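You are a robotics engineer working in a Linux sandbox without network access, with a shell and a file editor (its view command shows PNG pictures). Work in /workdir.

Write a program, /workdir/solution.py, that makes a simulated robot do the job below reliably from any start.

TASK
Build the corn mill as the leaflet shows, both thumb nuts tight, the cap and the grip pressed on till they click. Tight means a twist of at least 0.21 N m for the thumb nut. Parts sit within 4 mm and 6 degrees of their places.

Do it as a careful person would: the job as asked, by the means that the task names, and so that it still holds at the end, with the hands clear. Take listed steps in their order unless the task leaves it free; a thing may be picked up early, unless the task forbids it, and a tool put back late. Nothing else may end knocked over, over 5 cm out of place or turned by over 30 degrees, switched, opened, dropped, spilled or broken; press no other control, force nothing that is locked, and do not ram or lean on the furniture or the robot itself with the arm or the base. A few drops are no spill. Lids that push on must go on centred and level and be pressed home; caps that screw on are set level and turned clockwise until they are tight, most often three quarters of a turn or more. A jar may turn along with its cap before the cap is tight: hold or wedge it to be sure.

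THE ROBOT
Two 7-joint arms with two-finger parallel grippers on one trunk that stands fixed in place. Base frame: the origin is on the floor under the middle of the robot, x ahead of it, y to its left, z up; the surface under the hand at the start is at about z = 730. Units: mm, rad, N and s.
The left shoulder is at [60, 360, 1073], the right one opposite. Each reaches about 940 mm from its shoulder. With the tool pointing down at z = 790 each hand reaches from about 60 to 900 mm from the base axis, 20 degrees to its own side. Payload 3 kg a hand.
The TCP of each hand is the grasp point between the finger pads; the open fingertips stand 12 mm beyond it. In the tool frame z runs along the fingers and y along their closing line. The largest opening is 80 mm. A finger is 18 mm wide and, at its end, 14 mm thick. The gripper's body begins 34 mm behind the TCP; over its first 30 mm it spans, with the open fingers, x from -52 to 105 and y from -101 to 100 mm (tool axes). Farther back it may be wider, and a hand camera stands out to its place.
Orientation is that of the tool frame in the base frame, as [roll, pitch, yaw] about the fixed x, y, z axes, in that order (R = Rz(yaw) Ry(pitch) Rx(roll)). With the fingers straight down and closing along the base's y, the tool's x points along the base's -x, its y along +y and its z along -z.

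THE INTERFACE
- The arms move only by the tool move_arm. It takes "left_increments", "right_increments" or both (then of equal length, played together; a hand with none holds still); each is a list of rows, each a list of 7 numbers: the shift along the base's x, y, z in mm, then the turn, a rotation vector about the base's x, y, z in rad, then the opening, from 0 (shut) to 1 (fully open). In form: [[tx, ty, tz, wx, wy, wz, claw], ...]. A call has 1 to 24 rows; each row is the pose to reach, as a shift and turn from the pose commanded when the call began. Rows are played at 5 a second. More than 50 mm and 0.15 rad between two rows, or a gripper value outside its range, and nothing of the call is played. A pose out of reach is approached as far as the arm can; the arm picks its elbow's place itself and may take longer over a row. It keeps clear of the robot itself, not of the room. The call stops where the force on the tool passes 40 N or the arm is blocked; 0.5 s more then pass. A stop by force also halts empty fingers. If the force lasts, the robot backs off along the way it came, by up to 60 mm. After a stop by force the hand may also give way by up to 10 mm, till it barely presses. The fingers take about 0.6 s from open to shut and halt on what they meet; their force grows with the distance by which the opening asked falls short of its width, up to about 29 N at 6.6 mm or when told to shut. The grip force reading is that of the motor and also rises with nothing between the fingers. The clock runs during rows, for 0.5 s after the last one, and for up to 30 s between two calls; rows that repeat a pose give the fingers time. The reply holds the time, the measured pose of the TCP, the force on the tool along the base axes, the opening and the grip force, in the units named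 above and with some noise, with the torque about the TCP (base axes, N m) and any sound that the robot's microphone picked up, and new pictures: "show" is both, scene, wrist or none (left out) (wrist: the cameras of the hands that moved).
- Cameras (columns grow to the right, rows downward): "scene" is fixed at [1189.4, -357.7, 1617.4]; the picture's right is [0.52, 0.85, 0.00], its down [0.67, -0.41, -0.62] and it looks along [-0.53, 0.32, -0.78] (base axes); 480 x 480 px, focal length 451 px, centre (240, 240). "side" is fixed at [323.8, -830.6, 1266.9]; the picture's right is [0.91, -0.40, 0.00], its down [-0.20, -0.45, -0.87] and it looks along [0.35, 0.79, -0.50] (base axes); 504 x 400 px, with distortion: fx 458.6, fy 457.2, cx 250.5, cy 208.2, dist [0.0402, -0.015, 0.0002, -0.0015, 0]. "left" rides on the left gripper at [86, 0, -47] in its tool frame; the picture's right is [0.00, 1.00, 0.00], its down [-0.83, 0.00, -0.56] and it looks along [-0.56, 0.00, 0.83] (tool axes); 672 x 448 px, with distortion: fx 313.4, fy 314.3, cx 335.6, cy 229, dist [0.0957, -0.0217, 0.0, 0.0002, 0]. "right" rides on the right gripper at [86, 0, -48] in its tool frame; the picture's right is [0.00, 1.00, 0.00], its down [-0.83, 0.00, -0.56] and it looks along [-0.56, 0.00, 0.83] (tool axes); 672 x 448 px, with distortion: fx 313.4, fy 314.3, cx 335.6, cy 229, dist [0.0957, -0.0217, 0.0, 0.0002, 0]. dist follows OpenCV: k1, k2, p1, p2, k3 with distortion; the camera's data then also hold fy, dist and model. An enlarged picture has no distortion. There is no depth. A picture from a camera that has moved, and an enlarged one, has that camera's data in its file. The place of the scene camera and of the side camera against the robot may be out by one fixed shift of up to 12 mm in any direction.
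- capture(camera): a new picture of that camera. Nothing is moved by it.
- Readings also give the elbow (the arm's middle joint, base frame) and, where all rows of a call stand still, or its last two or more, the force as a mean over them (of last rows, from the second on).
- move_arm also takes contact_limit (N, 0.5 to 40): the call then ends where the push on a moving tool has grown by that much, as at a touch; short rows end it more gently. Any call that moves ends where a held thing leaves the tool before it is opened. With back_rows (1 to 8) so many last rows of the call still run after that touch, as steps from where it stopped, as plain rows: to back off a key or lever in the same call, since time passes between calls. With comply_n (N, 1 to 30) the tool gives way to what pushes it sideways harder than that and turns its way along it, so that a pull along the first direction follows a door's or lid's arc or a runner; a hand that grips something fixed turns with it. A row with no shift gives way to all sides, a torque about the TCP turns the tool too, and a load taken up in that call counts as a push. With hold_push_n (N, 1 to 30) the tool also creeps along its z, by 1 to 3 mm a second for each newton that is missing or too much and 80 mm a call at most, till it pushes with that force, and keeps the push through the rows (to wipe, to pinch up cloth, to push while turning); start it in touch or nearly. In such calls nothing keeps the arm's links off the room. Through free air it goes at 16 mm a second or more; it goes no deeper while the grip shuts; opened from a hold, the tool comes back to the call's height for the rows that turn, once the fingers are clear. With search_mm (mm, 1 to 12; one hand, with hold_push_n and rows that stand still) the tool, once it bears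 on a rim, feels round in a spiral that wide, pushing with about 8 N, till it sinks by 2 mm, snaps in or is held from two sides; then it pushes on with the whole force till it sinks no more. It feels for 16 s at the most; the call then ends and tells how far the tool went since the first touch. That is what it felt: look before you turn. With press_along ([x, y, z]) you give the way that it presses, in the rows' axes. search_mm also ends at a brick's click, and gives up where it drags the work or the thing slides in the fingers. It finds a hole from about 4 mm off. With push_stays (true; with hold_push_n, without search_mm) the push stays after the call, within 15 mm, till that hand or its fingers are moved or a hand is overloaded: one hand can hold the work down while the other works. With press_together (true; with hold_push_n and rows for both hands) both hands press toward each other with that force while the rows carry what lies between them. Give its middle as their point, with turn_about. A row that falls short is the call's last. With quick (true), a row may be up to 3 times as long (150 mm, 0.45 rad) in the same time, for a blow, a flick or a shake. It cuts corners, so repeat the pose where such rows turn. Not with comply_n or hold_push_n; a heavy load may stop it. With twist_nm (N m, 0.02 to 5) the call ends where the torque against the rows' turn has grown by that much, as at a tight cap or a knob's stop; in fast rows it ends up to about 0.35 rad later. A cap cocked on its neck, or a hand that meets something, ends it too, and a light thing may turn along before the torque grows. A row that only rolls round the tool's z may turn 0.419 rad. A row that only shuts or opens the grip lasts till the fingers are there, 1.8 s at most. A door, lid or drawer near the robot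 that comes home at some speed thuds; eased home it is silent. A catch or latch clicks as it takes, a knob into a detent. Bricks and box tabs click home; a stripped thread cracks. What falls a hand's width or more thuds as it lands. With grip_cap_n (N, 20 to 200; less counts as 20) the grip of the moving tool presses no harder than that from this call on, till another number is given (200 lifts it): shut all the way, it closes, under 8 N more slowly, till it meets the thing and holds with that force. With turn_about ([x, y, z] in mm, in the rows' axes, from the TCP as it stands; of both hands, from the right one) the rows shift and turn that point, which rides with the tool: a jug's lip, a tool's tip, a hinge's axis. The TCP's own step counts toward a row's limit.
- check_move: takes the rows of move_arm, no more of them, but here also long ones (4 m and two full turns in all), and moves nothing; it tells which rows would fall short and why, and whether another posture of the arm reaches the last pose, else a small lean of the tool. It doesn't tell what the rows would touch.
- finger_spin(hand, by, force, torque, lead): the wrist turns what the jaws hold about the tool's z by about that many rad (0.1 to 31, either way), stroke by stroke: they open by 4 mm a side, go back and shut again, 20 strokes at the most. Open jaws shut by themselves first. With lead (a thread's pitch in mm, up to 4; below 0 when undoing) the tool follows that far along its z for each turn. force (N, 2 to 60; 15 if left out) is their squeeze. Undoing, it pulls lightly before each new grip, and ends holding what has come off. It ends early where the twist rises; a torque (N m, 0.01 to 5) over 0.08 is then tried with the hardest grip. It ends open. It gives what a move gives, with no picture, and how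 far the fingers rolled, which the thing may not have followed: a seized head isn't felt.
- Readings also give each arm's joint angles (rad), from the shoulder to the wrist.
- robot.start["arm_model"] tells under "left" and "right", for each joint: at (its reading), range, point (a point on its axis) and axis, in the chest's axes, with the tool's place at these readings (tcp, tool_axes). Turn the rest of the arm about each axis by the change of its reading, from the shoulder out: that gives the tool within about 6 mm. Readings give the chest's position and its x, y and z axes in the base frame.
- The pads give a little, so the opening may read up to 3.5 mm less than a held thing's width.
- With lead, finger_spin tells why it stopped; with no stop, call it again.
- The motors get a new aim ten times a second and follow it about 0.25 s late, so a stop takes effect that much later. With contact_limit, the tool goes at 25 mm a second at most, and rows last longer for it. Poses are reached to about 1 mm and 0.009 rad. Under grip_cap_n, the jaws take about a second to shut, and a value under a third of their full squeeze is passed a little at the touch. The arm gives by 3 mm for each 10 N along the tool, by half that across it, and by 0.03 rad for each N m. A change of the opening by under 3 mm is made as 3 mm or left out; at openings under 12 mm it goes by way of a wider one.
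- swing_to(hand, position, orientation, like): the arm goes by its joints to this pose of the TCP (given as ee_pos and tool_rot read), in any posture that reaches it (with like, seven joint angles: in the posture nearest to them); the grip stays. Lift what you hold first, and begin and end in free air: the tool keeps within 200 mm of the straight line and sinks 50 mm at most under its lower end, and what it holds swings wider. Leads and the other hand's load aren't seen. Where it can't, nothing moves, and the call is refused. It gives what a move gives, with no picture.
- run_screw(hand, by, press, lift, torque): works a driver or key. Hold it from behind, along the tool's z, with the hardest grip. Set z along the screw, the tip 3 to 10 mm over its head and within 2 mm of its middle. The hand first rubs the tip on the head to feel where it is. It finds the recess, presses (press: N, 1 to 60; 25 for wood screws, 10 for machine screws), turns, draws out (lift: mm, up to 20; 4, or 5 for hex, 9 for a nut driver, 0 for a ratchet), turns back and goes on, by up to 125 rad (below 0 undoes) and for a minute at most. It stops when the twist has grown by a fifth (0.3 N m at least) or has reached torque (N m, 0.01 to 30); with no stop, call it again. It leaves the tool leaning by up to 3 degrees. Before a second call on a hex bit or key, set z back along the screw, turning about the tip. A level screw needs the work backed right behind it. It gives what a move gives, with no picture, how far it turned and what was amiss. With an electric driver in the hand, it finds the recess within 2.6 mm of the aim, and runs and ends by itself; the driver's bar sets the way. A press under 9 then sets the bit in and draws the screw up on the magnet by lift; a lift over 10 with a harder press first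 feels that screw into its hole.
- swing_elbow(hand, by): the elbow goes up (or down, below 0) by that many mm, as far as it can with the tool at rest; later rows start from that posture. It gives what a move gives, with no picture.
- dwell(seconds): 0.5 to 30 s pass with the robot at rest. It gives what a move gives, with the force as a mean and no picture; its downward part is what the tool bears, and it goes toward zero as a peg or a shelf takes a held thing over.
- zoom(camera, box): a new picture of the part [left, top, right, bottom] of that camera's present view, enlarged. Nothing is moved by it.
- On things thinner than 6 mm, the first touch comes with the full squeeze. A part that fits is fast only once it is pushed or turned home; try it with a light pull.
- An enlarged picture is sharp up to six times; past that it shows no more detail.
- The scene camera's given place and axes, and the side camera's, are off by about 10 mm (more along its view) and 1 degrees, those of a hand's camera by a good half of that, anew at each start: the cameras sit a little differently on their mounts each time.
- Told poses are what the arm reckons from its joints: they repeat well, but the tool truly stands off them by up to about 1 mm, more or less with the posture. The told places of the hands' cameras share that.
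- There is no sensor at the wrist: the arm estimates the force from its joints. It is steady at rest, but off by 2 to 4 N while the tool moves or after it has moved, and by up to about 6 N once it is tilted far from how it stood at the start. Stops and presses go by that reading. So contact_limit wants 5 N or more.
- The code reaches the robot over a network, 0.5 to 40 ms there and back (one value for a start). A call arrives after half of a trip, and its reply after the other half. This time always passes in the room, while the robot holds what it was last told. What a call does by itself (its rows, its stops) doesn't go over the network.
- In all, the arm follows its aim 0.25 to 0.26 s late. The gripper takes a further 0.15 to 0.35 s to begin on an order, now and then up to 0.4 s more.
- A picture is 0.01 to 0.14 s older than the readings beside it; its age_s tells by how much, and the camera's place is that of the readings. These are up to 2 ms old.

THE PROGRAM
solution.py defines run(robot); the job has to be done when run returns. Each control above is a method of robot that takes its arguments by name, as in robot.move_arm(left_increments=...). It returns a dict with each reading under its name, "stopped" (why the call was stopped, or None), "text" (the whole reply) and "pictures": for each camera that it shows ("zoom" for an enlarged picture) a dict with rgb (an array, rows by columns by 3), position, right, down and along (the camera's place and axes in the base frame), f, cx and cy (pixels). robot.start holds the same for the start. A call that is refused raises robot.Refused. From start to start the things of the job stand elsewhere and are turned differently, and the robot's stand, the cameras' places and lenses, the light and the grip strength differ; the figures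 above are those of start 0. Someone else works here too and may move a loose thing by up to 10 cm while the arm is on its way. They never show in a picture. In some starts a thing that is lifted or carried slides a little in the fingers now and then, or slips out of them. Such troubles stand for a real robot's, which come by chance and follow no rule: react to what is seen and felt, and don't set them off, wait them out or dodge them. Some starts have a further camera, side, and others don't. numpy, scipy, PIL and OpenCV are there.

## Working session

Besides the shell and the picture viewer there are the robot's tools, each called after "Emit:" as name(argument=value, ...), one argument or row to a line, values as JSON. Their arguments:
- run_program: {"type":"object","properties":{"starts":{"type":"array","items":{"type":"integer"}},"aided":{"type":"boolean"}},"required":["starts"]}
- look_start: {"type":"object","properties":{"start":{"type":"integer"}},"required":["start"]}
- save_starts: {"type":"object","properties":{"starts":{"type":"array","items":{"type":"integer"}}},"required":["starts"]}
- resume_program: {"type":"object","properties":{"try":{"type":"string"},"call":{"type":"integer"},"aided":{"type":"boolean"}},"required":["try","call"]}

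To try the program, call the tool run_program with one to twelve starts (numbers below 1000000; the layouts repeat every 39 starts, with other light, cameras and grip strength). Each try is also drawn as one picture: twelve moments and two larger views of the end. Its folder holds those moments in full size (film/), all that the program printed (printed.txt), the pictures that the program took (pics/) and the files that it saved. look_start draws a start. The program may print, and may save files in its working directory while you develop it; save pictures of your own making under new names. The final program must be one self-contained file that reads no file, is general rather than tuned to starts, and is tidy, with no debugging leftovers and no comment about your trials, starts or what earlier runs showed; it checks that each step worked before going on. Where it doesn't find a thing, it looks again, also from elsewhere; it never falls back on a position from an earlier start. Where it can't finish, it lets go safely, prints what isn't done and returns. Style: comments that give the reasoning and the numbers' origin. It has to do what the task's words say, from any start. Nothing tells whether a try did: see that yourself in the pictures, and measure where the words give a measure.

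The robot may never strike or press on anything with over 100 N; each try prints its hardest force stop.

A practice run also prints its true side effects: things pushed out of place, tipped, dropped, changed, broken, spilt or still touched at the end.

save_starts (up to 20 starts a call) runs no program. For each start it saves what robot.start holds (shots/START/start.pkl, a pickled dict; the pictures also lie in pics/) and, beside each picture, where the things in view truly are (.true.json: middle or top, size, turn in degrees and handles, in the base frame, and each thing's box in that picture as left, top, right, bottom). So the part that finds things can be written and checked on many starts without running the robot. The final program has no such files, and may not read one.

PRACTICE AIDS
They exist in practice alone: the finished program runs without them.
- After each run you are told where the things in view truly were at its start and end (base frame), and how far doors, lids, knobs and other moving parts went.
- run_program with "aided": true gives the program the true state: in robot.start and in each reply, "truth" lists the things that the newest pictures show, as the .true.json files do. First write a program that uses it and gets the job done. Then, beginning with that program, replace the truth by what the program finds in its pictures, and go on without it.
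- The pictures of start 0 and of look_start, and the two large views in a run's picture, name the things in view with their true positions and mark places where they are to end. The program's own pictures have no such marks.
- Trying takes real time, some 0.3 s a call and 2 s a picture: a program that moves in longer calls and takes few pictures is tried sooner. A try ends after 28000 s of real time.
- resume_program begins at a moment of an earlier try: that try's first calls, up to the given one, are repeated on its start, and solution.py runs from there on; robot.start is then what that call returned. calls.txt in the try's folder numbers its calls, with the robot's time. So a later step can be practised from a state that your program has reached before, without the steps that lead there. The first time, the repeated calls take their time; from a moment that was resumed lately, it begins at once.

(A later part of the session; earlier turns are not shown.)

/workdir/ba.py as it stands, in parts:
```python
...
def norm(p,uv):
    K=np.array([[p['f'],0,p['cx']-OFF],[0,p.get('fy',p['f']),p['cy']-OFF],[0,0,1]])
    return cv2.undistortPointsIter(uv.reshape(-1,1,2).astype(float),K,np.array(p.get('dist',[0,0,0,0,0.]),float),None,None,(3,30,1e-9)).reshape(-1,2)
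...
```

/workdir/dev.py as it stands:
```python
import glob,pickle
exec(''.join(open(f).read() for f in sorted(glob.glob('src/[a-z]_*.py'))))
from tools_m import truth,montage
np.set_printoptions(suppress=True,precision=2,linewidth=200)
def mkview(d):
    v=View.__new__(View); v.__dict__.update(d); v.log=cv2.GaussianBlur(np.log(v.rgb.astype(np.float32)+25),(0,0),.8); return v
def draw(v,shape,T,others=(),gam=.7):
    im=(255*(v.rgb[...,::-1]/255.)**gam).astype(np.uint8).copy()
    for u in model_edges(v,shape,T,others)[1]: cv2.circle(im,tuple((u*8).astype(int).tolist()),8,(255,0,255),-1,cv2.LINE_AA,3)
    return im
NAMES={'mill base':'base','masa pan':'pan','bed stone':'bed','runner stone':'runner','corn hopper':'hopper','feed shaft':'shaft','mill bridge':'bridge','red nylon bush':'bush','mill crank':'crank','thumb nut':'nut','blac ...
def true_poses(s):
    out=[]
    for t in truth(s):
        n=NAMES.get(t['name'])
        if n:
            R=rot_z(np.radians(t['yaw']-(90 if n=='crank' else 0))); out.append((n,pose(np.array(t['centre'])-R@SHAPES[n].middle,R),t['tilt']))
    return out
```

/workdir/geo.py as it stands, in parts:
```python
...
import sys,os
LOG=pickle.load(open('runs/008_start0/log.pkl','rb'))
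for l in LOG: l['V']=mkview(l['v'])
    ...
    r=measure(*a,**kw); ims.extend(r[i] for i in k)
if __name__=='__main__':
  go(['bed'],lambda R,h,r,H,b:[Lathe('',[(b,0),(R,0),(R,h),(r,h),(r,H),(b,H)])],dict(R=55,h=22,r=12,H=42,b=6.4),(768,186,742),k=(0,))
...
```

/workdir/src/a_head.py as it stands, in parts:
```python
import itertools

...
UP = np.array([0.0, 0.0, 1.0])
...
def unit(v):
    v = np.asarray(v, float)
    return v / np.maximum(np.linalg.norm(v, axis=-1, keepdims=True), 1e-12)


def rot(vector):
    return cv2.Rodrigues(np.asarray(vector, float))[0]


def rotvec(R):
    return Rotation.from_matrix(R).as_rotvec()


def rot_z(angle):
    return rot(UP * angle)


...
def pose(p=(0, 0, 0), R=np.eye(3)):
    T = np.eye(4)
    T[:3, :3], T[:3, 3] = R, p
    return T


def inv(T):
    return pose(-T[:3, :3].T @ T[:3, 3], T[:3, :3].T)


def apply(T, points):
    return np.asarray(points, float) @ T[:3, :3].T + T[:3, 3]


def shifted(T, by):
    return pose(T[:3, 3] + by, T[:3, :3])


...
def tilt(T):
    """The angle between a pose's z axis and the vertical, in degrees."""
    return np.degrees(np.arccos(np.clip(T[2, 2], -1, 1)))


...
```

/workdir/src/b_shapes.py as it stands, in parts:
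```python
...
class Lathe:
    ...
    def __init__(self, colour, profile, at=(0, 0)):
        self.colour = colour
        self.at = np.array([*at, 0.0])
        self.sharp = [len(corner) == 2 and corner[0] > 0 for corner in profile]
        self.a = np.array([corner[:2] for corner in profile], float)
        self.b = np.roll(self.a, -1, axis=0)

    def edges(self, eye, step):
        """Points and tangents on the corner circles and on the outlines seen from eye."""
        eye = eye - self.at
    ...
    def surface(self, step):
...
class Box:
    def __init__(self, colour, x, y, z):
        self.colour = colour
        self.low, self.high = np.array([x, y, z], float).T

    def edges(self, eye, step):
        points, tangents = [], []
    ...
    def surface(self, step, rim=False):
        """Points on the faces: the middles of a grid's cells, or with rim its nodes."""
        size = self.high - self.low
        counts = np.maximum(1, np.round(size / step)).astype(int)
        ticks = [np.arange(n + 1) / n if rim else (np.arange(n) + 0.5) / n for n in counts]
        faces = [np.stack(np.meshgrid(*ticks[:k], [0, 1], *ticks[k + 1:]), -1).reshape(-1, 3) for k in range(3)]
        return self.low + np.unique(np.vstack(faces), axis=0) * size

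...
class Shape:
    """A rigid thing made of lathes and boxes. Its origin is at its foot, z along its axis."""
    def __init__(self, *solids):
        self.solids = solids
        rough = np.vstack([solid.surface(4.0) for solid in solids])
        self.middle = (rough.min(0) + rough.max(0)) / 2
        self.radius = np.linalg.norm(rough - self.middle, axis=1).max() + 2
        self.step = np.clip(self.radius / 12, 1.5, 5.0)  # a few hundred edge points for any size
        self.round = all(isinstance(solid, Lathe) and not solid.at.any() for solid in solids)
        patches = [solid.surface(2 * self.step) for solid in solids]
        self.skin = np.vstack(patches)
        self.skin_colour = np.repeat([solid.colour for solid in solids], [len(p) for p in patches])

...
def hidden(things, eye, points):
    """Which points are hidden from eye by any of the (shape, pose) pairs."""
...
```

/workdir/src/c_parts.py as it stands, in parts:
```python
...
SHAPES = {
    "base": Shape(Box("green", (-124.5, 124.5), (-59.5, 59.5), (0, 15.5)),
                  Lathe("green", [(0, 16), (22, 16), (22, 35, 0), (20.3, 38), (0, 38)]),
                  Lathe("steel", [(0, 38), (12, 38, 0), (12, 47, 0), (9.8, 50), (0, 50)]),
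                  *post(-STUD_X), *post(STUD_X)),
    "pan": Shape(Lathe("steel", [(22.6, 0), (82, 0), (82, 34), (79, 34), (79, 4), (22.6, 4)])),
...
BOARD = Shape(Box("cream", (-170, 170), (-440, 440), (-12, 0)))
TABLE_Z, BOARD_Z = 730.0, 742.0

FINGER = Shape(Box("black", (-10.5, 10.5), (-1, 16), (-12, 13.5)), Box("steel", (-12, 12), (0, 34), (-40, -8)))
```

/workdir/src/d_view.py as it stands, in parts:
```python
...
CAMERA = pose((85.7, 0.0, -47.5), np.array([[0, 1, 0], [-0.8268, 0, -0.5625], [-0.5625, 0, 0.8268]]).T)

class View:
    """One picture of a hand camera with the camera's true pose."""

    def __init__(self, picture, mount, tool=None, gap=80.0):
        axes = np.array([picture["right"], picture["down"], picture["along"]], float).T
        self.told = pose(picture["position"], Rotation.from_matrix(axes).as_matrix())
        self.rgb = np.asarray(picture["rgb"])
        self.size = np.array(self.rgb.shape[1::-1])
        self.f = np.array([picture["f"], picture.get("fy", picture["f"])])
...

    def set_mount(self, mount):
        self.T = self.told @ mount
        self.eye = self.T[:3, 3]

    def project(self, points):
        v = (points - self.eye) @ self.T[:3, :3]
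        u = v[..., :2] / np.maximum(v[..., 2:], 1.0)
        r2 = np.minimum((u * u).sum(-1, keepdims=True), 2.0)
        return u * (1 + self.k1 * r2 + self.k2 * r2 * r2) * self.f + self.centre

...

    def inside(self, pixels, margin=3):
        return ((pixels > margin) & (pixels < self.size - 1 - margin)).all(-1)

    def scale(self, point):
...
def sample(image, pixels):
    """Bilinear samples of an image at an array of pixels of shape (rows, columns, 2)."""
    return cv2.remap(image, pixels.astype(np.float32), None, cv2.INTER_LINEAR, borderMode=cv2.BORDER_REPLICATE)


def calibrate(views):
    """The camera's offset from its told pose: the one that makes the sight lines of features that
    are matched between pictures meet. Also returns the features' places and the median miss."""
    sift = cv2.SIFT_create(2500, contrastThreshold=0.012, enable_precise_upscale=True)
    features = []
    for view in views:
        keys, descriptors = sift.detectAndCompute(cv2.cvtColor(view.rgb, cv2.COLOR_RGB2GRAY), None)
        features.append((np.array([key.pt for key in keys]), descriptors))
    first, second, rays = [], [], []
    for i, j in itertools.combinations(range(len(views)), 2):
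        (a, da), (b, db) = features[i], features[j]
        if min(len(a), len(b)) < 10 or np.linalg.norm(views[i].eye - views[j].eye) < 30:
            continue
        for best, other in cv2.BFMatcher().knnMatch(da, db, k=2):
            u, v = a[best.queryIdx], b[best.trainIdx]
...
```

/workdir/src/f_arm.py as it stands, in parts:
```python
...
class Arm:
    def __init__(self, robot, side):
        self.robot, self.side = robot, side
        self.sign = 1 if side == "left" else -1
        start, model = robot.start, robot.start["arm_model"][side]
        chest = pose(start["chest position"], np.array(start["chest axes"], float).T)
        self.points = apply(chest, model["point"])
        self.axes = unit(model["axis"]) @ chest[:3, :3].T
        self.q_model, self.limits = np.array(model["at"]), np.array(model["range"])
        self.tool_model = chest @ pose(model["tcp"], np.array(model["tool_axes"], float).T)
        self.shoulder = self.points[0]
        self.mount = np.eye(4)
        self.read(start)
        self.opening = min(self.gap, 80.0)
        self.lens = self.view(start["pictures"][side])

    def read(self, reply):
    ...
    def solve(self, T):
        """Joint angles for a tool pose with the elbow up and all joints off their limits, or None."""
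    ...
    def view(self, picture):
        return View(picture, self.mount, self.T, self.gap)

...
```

```bash
cd /workdir; python3 - <<'E'
s=open('src/d_view.py').read()
a=s.index('class View:'); b=s.index('    def set_mount')
s=s[:a]+'''# The paints as log(red / green) and log(blue / green), with the board as white, and their spreads.
PAINTS = {"green": (-0.5, -0.2, 0.3, 0.3), "brass": (0.23, -0.95, 0.25, 0.45), "red": (0.95, -0.07, 0.45, 0.4),
          "wood": (0.23, -0.32, 0.13, 0.2), "stone": (0.0, 0.02, 0.13, 0.17), "black": (0.0, 0.05, 0.16, 0.22)}
DARK = {"stone": -0.5, "black": -0.8}  # the log of the brightness, against the board's, that these stay under


class View:
    """One picture of a hand camera with the camera's true pose."""

    def __init__(self, picture, mount, white, gap):
        axes = np.array([picture["right"], picture["down"], picture["along"]], float).T
        self.told = pose(picture["position"], Rotation.from_matrix(axes).as_matrix())
        self.rgb = np.asarray(picture["rgb"])
        self.size = np.array(self.rgb.shape[1::-1])
        self.f = np.array([picture["f"], picture.get("fy", picture["f"])])
        self.centre = np.array([picture["cx"], picture["cy"]]) - 0.5  # pixel centres are whole numbers
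        self.k1, self.k2 = picture.get("dist", (0, 0))[:2]
        self.white, self.gap = white, gap
        self.set_mount(mount)

    @functools.cached_property
    def smooth(self):
        return cv2.GaussianBlur(self.rgb.astype(np.float32), (0, 0), 0.8)

    @functools.cached_property
    def tensor(self):
        """The colour gradient's strength by direction, spread over about 1.5 mm or pixels."""
        blur = np.clip(self.f[0] / 500, 1.0, 3.0)
        log = cv2.GaussianBlur(np.log(self.smooth + 25), (0, 0), blur)
        gx, gy = (cv2.Sobel(log, -1, *order, scale=blur / 8) for order in ((1, 0), (0, 1)))
        return cv2.GaussianBlur(np.dstack([(gx * gx).sum(2), (gx * gy).sum(2), (gy * gy).sum(2)]), (0, 0), blur * 0.8)

    @functools.cached_property
    def free(self):
        """1 where the fingers do not cover the picture."""
        tool = self.told @ inv(CAMERA)
        return self.uncovered([(FINGER, tool @ pose(R=rot_z(turn)) @ pose((0, self.gap / 2, 0))) for turn in (0, np.pi)])

    def uncovered(self, things):
        mask = np.ones(self.rgb.shape[:2], np.uint8)
        for shape, T in things:
            for solid in shape.solids:
                points = apply(T, solid.hull)
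                points = points[(points - self.eye) @ self.T[:3, 2] > 15]
                if len(points) > 2:
                    cv2.fillConvexPoly(mask, cv2.convexHull(self.project(points).astype(np.int32)), 0)
        return mask

    def paint(self, colour, pixels):
        """How well the pixels show a paint, from 0 to 1."""
        log = np.log((sample(self.smooth, pixels) + 4) / self.white)
        red, blue, red_spread, blue_spread = PAINTS[colour]
        off = ((log[..., 0] - log[..., 1] - red) / red_spread) ** 2 + ((log[..., 2] - log[..., 1] - blue) / blue_spread) ** 2
        return np.clip(1.6 - off, 0, 1) * np.clip((DARK.get(colour, 9) - log[..., 1]) / 0.25 + 0.5, 0, 1)

'''+s[b:]
s=s.replace("""        self.eye = self.T[:3, 3]
""","""        self.eye = self.T[:3, 3]
        self.__dict__.pop("free", None)
""")
s=s.replace('''    def inside(self, pixels, margin=3):
        return ((pixels > margin) & (pixels < self.size - 1 - margin)).all(-1)
''','''    def shows(self, pixels, mask=None):
        """Which pixels lie in the picture and not on the fingers."""
        within = np.clip(pixels, 3, self.size - 4)
        column, row = np.moveaxis(within.astype(int), -1, 0)
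        return (within == pixels).all(-1) & ((self.free if mask is None else mask)[row, column] > 0)
''')
s=s.replace('''def calibrate(views):''','''def white_of(views):
    """The colour of the board and the table, which fill the brighter part of these pictures."""
    pixels = np.vstack([view.smooth[:280:4, ::4].reshape(-1, 3) for view in views]) + 4
    return np.median(pixels[pixels[:, 1] > np.percentile(pixels[:, 1], 55)], axis=0)


def calibrate(views):''')
s=s.replace("""        keys, descriptors = sift.detectAndCompute(cv2.cvtColor(view.rgb, cv2.COLOR_RGB2GRAY), None)""","""        keys, descriptors = sift.detectAndCompute(cv2.cvtColor(view.rgb, cv2.COLOR_RGB2GRAY), view.free)""")
open('src/d_view.py','w').write(s)
s=open('src/a_head.py').read(); s=s.replace('import itertools','import functools\nimport itertools'); open('src/a_head.py','w').write(s)
s=open('src/b_shapes.py').read()
s=s.replace("""        self.b = np.roll(self.a, -1, axis=0)
""","""        self.b = np.roll(self.a, -1, axis=0)
        t = np.linspace(0, 2 * np.pi, 24, endpoint=False)
        self.hull = np.vstack([np.c_[r * np.cos(t), r * np.sin(t), 0 * t + z] for r, z in self.a]) + self.at
""")
s=s.replace("""        self.low, self.high = np.array([x, y, z], float).T
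""","""        self.low, self.high = np.array([x, y, z], float).T
        self.hull = self.surface(max(self.high - self.low) / 8, rim=True)
""")
s=s.replace("""        rough = np.vstack([solid.surface(4.0) for solid in solids])
        self.middle = (rough.min(0) + rough.max(0)) / 2
        self.radius = np.linalg.norm(rough - self.middle, axis=1).max() + 2
""","""        self.hull = np.vstack([solid.hull for solid in solids])
        self.middle = (self.hull.min(0) + self.hull.max(0)) / 2
        self.radius = np.linalg.norm(self.hull - self.middle, axis=1).max()
""")
open('src/b_shapes.py','w').write(s)
s=open('src/f_arm.py').read()
s=s.replace("View(picture, self.mount, self.T, self.gap)","View(picture, self.mount, self.white, self.gap)").replace("        self.mount = np.eye(4)\n","        self.mount, self.white = np.eye(4), None  # of the hand camera; both come from the survey\n")
open('src/f_arm.py','w').write(s)
E
cat > src/e_fit.py <<'E'
def visible(view, points, things):
    keep = view.shows(view.project(points)) & ((points - view.eye) @ view.T[:3, 2] > 20)
    keep[keep] = ~hidden(things, view.eye, points[keep])
    return keep


def model_edges(view, shape, T, others):
    """The visible edge points of a shape: in its own frame, as pixels, and their normals there."""
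    local, tangents = shape.edges(apply(inv(T), view.eye))
    keep = visible(view, apply(T, local), [(shape, T), *others])
    local, tangents = local[keep], tangents[keep]
    pixels = view.project(apply(T, local))
    along = unit(view.project(apply(T, local + 0.1 * tangents)) - pixels)
    return local, pixels, along[:, ::-1] * [-1, 1]


def nearest_edges(view, pixels, normals, reach):
    """Looks across each model edge, up to reach pixels either way. Returns the offset of the
    best step in colour there and its weight, from 0 (none) to 1 (a clear step)."""
    pitch = max(0.5, reach / 14)
    span = max(1, round(1.3 / pitch))
    count = int(reach / pitch) + span + 2
    offsets = np.arange(-count, count + 1) * pitch
    across = pixels[:, None] + offsets[:, None] * normals[:, None]
    along = normals[:, None, ::-1] * [-1, 1]
    profile = sum(sample(view.smooth, across + k * along) for k in (-3, -1.5, 0, 1.5, 3)) / 5
    step = np.linalg.norm(profile[:, 2 * span:] - profile[:, :-2 * span], axis=2)
    # Divided by the brightness, an edge is as strong in shade as in light.
    contrast = (step / (profile[:, span:-span].mean(2) + 25))[:, 1:-1]
    offsets = offsets[span + 1:-span - 1]
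    peak = (step[:, 1:-1] >= step[:, :-2]) & (step[:, 1:-1] > step[:, 2:])
    weight = np.clip((contrast - 0.03) / 0.1, 0, 1) * peak
    merit = weight * np.sqrt(np.minimum(contrast, 0.4)) * np.exp(-1.2 * (offsets / reach) ** 2)
    rows, best = np.arange(len(step)), merit.argmax(1)
    before, top, after = (step[rows, best + k] for k in range(3))
    fine = np.clip(0.5 * (before - after) / np.minimum(before - 2 * top + after, -1e-6), -0.5, 0.5)
    return offsets[best] + fine * pitch, weight[rows, best]


def fit(shape, T, views, others=(), reach=3.0, spread=(5, 5, 5, 0.2, 0.2, 0.2), prior=None):
    """Moves a shape till its edges lie on those of the pictures, looking first reach mm far and
    then ever nearer. Spread tells how far (mm, rad) it may be from the prior, by default from T."""
    prior = T if prior is None else prior
    stiffness = 1 / np.square(spread)
    for reach in np.geomspace(reach, 0.4, 5).repeat(2):
        middle = apply(T, shape.middle)
        H = np.diag(stiffness)
        g = stiffness * np.r_[apply(prior, shape.middle) - middle, rotvec(prior[:3, :3] @ T[:3, :3].T)]
        for view in views:
            local, pixels, normals = model_edges(view, shape, T, others)
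            if len(local) < 6:
                continue
            scale, points = view.scale(middle), apply(T, local)
            within = max(reach * scale, 2.5)
            offsets, weights = nearest_edges(view, pixels, normals, within)
            shift = np.stack([((view.project(points + e) - pixels) * normals).sum(1) * 10 for e in np.eye(3) / 10], 1)
            J = np.c_[shift, np.cross(points - middle, shift)]
            # Errors of neighbouring points go together, so a picture counts as 60 points at the most.
            weights = weights / (1 + (2.5 * offsets / within) ** 2) ** 2
            weights = weights * min(1, 60 / len(local)) / (0.5 + 0.04 * scale) ** 2
            H += J.T @ (J * weights[:, None])
            g += J.T @ (weights * offsets)
        step = np.linalg.solve(H, g)
        T = pose(middle + step[:3], rot(step[3:])) @ pose(-middle) @ T
    return T


def quality(shape, T, views, others=()):
    """From 0 to 1: the share of the expected edges that is there, times that of the expected paint."""
    edges, paints = [], {colour: [] for colour in PAINTS}
    for view in views:
        local, pixels, normals = model_edges(view, shape, T, others)
        if len(local) < 6:
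            continue
        tolerance = 1.0 + 0.2 * view.scale(apply(T, shape.middle))
        offsets, weights = nearest_edges(view, pixels, normals, 2 * tolerance)
        edges.extend(np.sqrt(weights) * np.exp(-0.5 * (offsets / tolerance) ** 2))
        skin = apply(T, shape.skin)
        seen = visible(view, skin, [(shape, T), *others])
        for colour in PAINTS:
            chosen = seen & (shape.skin_colour == colour)
            if chosen.any():
                paints[colour].extend(view.paint(colour, view.project(skin[chosen])[None])[0])
    if len(edges) < 15:
        return 0.0
    return np.mean(edges) * min([1.0] + [np.mean(shares) + 0.2 for shares in paints.values() if len(shares) > 8])


def square(half, step):
    """Level shifts on a grid."""
    ticks = np.arange(-(half // step), half // step + 1) * step
    return np.array([(x, y, 0.0) for x in ticks for y in ticks])


def slide(shape, T, views, others, shifts):
    """Tries a shape at each of the shifts. Returns the pose whose edges show best, and that score."""
    total, count = np.zeros(len(shifts)), np.zeros(len(shifts))
    for view in views:
        local, _, normals = model_edges(view, shape, T, others)
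        if len(local) < 6:
            continue
        thin = len(local) // 70 + 1
        pixels = view.project(apply(T, local[::thin]) + shifts[:, None])
        xx, xy, yy = np.moveaxis(sample(view.tensor, pixels), -1, 0)
        nx, ny = normals[::thin].T
        across = np.maximum(xx * nx * nx + 2 * xy * nx * ny + yy * ny * ny, 0)
        # An edge is a change across the expected line and none along it; texture has both.
        strength = np.clip((np.sqrt(across) - np.sqrt(np.maximum(xx + yy - across, 0))) / 0.04, 0, 1)
        shown = view.shows(pixels)
        total += (strength * shown).sum(1)
        count += shown.sum(1)
    score = total / (count + 30)
    return shifted(T, shifts[score.argmax()]), score.max()


E
cat > src/g_world.py <<'E'
# ----------------------------------------------------------------------------------------------
# The work place: finding things on it
# ----------------------------------------------------------------------------------------------

LEAFLET_WIDTH, LEAFLET_LENGTH = 420.0, 300.0
FLAT = (5, 5, 2, 1e-3, 1e-3, 0.2)  # the spread of a pose that stands level
SMALL = ("nut", "bush", "cap", "grip")
# The paint to look for, and the height at which it shows over the part's foot.
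MARKS = {"base": ("green", 14), "bridge": ("green", 16), "runner": ("stone", 18), "bed": ("stone", 18),
         "bush": ("red", 6), "crank": ("green", 10), "nut": ("brass", 8), "grip": ("wood", 12), "cap": ("black", 8)}


def kind(name):
    return name.rstrip("12")


def shape_of(name):
    return SHAPES[kind(name)]


def fit_leaflet(places):
    """The leaflet as a slab: the plane, leaning back, that holds most of the matched features."""
    places = places[(places[:, 2] > BOARD_Z + 25) & (places[:, 2] < 1020) & (places[:, 0] > 700)]
    best, chance = [], np.random.default_rng(0)
    for _ in range(400 if len(places) > 20 else 0):
        a, b, c = places[chance.choice(len(places), 3, replace=False)]
        normal = unit(np.cross(b - a, c - a))
        near = places[abs((places - a) @ normal) < 3]
        if 0.2 < abs(normal[2]) < 0.8 and len(near) > len(best):
            best = near
    if len(best) < 20:
        return None
    middle = best.mean(0)
    normal = np.linalg.svd(best - middle, full_matrices=False)[2][2]
    normal *= np.sign(normal[2])
    level = unit(np.cross(UP, normal))
    rising = np.cross(normal, level)
    T = pose(middle - rising * (middle[2] - TABLE_Z) / rising[2], np.c_[level, rising, normal])
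    # Only a part of its width may have been seen: the slab covers every place that it can then have.
    low, high = np.percentile((best - middle) @ level, (1, 99))
    sides = min(low, high + 15 - LEAFLET_WIDTH), max(high, low - 15 + LEAFLET_WIDTH)
    return Shape(Box("paper", sides, (0, LEAFLET_LENGTH), (-60, 0))), T


class World:
    """The last known poses of the board, the leaflet and the parts."""

    def __init__(self):
        self.board = None
        self.leaflet = None
        self.poses = {}

    def things(self, *but):
        things = [(shape_of(name), T) for name, T in self.poses.items() if name not in but]
        return things + ([self.leaflet] if self.leaflet else [])

    def ground(self, points):
        """The height of the board or the table under the points."""
        if self.board is None:
            return np.full(len(points), BOARD_Z)
        over = (abs(apply(inv(self.board), points)[:, :2]) < BOARD.solids[0].high[:2]).all(1)
        return np.where(over, BOARD_Z, TABLE_Z)

    def resting(self, shape, R, xy):
        """The pose of a shape that is let down over a place till it touches."""
        T = pose(np.r_[xy[:2], 0] - R @ shape.middle, R)
        points = apply(T, shape.hull)
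        return shifted(T, UP * (self.ground(points) - points[:, 2]).max())

    def patches(self, name, views, count):
        """The places, seen from above, that look most like a part's painted outline: (xy, heading)."""
        shape, (colour, height) = shape_of(name), MARKS[kind(name)]
        x, y = np.meshgrid(np.arange(280, 1040, 2.0), np.arange(-640, 720, 2.0), indexing="ij")
        grid = np.stack([x, y, 0 * x + BOARD_Z + height], -1)
        total, seen = np.zeros(x.shape), np.zeros(x.shape)
        for view in views:
            pixels = view.project(grid)
            shown = view.shows(pixels, view.free & view.uncovered(self.things(name)))
            total += view.paint(colour, pixels) * shown
            seen += shown
        painted = (total / (seen + 0.3)).astype(np.float32)
        if self.board is not None:
            painted *= abs(y - self.board[1, 3]) < TABLE_HALF
        half, scores = int(shape.radius / 2) + 7, []
        headings = [0.0] if shape.round else np.arange(0, 2 * np.pi if name == "crank" else np.pi, np.pi / 24)
        for turn in headings:
            inner = np.zeros((2 * half + 1,) * 2, np.uint8)
            for solid in shape.solids:
                outline = ((solid.hull - shape.middle) @ rot_z(turn).T)[:, 1::-1] / 2 + half
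                cv2.fillConvexPoly(inner, cv2.convexHull(np.round(outline).astype(np.int32)), 1)
            outer = cv2.dilate(inner, np.ones((13, 13))) - cv2.dilate(inner, np.ones((5, 5)))
            scores.append(cv2.filter2D(painted, -1, inner / inner.sum() - 0.7 * outer / outer.sum()))
        best, turns = np.max(scores, axis=0), np.argmax(scores, axis=0)
        peaks = np.argwhere((best == ndimage.maximum_filter(best, 15)) & (best > max(0.1, 0.4 * best.max())))
        peaks = sorted(map(tuple, peaks), key=lambda cell: -best[cell])[:count]
        return [(grid[cell][:2], headings[turns[cell]]) for cell in peaks]

    def outlines(self, name, views, count):
        """The places where the edges of a bare steel part, which has no paint to go by, show best."""
        shape, others, found = shape_of(name), self.things(name), []
        for x, y in itertools.product(range(-240, 241, 120), range(-480, 481, 120)):
            xy = apply(self.board, (x, y, 0))
            leans = [np.zeros(3)]
            if name == "hopper":  # it may hang over an edge of the board, and then leans outward
                leans += [0.33 * np.cross(UP, out) for out in np.r_[np.eye(3)[:2], -np.eye(3)[:2]]
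                          if abs(out[:2] @ (x, y) - abs(out[:2]) @ BOARD.solids[0].high[:2]) < 90]
            for lean in leans:
                T = pose(np.r_[xy[:2], BOARD_Z + shape.middle[2] - 9 * np.linalg.norm(lean)], rot(lean)) @ pose(-shape.middle)
                found.append(slide(shape, T, views, others, square(60, 3.0)))
        found.sort(key=lambda pair: -pair[1])
        return [(apply(T, shape.middle)[:2], 0.0) for T, _ in found[:count]]

    def attitudes(self, name, turn):
        """The ways in which a part may lie, in groups, the usual first."""
        def tipped(angle, count):
            return [rot(rot_z(2 * np.pi * k / count)[0] * angle) @ rot_z(turn) for k in range(count)]
        yield [rot_z(turn)]
        if name not in ("base", "bridge", "shaft"):
            yield tipped(0.28, 8)
        if kind(name) in SMALL:
            yield tipped(np.pi / 2, 16) + tipped(0.9, 12) + tipped(np.pi, 1)

    def lie(self, name, xy, turn, views, enough, near=9):
        """The pose of a loose part near a place that fits the pictures best, and its quality."""
        shape, others, best = shape_of(name), self.things(name), (None, 0.0)
        for group in self.attitudes(name, turn):
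            starts = [self.resting(shape, R, xy) for R in group]
            if name == "bridge":  # it lies on two rests, 8 mm high
                starts += [shifted(T, 8 * UP) for T in starts]
            starts = sorted((slide(shape, T, views, others, square(near, 1.5)) for T in starts), key=lambda pair: -pair[1])
            for T, _ in starts[:4]:
                T = fit(shape, T, views, others, reach=4.0)
                best = max(best, (T, quality(shape, T, views, others)), key=lambda pair: pair[1])
            if best[1] > enough:
                break
        return best

    def find(self, name, views):
        """Looks for a loose part anywhere in the pictures and notes its pose. Tells whether it is there."""
        places = (self.patches if kind(name) in MARKS else self.outlines)(name, views, 3)
        best = (None, 0.0)
        for xy, turn in places:
            best = max(best, self.lie(name, xy, turn, views, 0.55), key=lambda pair: pair[1])
            if best[1] > 0.55:
                break
        self.poses.pop(name, None)
        if best[1] > 0.25:
            self.poses[name] = best[0]
        self.last_quality = best[1]
        return name in self.poses

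    def find_board(self, views):
        """The board lies square to the robot or nearly, with the mill base near its middle."""
        T = pose(np.r_[self.poses["base"][:2, 3], BOARD_Z])
        T, _ = slide(BOARD, T, views, self.things(), square(120, 3.0))
        self.board = fit(BOARD, T, views, self.things(), reach=8.0, spread=(20, 20, 1, 1e-3, 1e-3, 0.1))


E
sed -i 's/^TABLE_Z, BOARD_Z = 730.0, 742.0/TABLE_Z, BOARD_Z = 730.0, 742.0\nTABLE_HALF = 545.0  # from the middle of the board to the wall on the left and to the table'"'"'s right edge/' src/c_parts.py
python3 - <<'E'
s=open('dev.py').read()
a=s.index('def mkview'); b=s.index('def draw')
s=s[:a]+'''def mkview(d):
    v=View.__new__(View); v.__dict__.update({k:x for k,x in d.items() if k not in('free','smooth','tensor')}); return v
'''+s[b:]
open('dev.py','w').write(s)
E
cat > tfind.py <<'E'
from dev import *
import sys,time
def load(d):
    LOG=pickle.load(open(d+'/log.pkl','rb')); V=[];P=[]
    for side in('left','right'):
        vs=[mkview(l['v']) for l in LOG if l['side']==side]
        m,pl,miss=calibrate(vs); w=white_of(vs); print(' ',side,m[:3,3],np.degrees(rotvec(m[:3,:3])),len(pl),round(miss,2),end='')
        for v in vs: v.set_mount(m); v.white=w
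        V+=vs;P.append(pl)
    print(); return V,np.vstack(P)
if __name__=='__main__':
  for d in sorted(glob.glob('runs/009_*')+glob.glob('runs/010_*')):
    s=int(d.split('start')[1])
    if len(sys.argv)>1 and str(s) not in sys.argv: continue
    t0=time.time(); print(s,end=''); V,P=load(d); W=World(); W.leaflet=fit_leaflet(P); TP=true_poses(s%39)
    sh,T=W.leaflet; print('  leaflet',apply(T,[(sh.solids[0].low[0],0,0),(sh.solids[0].high[0],0,0)]).round().tolist(),round(tilt(T),1),'t',round(time.time()-t0))
    o=''
    for n in ['base','bridge','runner','bed','crank','bush','nut1','nut2','grip','cap','pan','hopper','shaft']:
        t1=time.time(); ok=W.find(n,V)
        if n=='base': W.find_board(V); o+=f'board {W.board[:3,3].round()} '
        if not ok: o+=f'**{n} NONE {W.last_quality:.2f}; '; continue
        T=W.poses[n]; m=apply(T,shape_of(n).middle); e,tl=min((np.linalg.norm(apply(b,SHAPES[a].middle)-m),c) for a,b,c in TP if a==kind(n))
        o+=f'{"**" if e>3 or abs(tilt(T)-tl)>5 else ""}{n} q{W.last_quality:.2f} e{e:.1f}'+(f' t{tilt(T):.0f}/{tl}' if tl or tilt(T)>3 else '')+f' {time.time()-t1:.0f}s; '
    print('  ',o,flush=True)
E
python3 tfind.py 0 4
```

```text
0  left [-3.48  1.32  8.86] [0.27 0.12 0.18] 540 0.32  right [ 1.03  0.23 -6.38] [ 0.37 -0.39 -0.24] 537 0.36
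  leaflet [[859.0, 176.0, 730.0], [937.0, -246.0, 730.0]] 60.1 t 2
   board [666. -34. 740.] base q0.67 e1.2 3s; bridge q0.64 e2.6 2s; runner q0.74 e2.3 3s; bed q0.74 e2.3 1s; **crank q0.57 e3.3 1s; **bush q0.82 e3.1 1s; nut1 q0.76 e3.0 1s; nut2 q0.73 e1.2 t5/0 1s; grip q0.74 e0.8 1s; **cap q0.65 e4.2 t5/0 1s; pan q0.68 e1.0 6s; hopper q0.70 e1.1 11s; **shaft q0.72 e274.7 t5/0 3s; 
4  left [ -1.91  -1.71 -11.06] [-0.5   0.16  0.41] 1155 0.32  right [ 0.89 -7.4  -8.65] [-0.24 -0.01  0.28] 1105 0.4
  leaflet [[859.0, 233.0, 730.0], [855.0, -189.0, 730.0]] 60.5 t 3
   board [670. -25. 740.] base q0.68 e1.6 3s; bridge q0.77 e0.9 2s; **runner NONE 0.13; bed q0.79 e0.8 1s; crank q0.75 e0.4 2s; bush q0.88 e1.4 1s; nut1 q0.70 e0.3 1s; **nut2 q0.49 e2.0 t44/90 3s; grip q0.75 e0.7 1s; **cap q0.66 e0.2 t13/0 1s; pan q0.67 e0.7 7s; hopper q0.72 e1.1 14s; **shaft q0.59 e279.1 t4/0 4s; 
```

```bash
cd /workdir && ls -la && wc -l src/*.py && ls runs
```

```text
total 2156
drwxr-xr-x  7 agent agent    4096 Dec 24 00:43 .
drwxr-xr-x 22 root  root     4096 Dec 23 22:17 ..
-rw-r--r--  1 agent agent    2786 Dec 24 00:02 ba.py
-rw-r--r--  1 agent agent     858 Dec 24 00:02 cal.pkl
-rw-r--r--  1 agent agent     457 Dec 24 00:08 cal8.pkl
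-rw-r--r--  1 agent agent    1086 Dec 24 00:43 dev.py
-rw-r--r--  1 agent agent    5351 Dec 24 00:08 geo.py
-rw-r--r--  1 agent agent     769 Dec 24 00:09 geo2.py
-rw-r--r--  1 agent agent 2085061 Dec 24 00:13 m1.png
-rw-r--r--  1 agent agent     585 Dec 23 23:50 mont.py
drwxr-xr-x  2 agent agent    4096 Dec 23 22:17 pics
drwxr-xr-x 18 agent agent    4096 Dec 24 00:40 runs
drwxr-xr-x 41 agent agent    4096 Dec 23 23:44 shots
-rw-r--r--  1 agent agent   24928 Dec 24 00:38 solution.py
drwxr-xr-x  2 agent agent    4096 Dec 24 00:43 src
drwxr-xr-x  3 agent agent    4096 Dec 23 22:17 start0
-rw-r--r--  1 agent agent    1301 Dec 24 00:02 t1.py
-rw-r--r--  1 agent agent    1065 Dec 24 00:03 t2.py
-rw-r--r--  1 agent agent    1311 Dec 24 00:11 t3.py
-rw-r--r--  1 agent agent    1537 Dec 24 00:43 tfind.py
-rw-r--r--  1 agent agent     712 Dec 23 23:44 tools_m.py
-rw-r--r--  1 agent agent    2096 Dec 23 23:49 xlib.py
   86 src/a_head.py
  157 src/b_shapes.py
   46 src/c_parts.py
  153 src/d_view.py
  115 src/e_fit.py
  125 src/f_arm.py
  158 src/g_world.py
  840 total
003_start0
004_start0
005_start0
006_start0
007_start0
008_start0
009_start0
009_start1
010_start11
010_start13
010_start18
010_start22
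010_start29
010_start34
010_start36
010_start4
```

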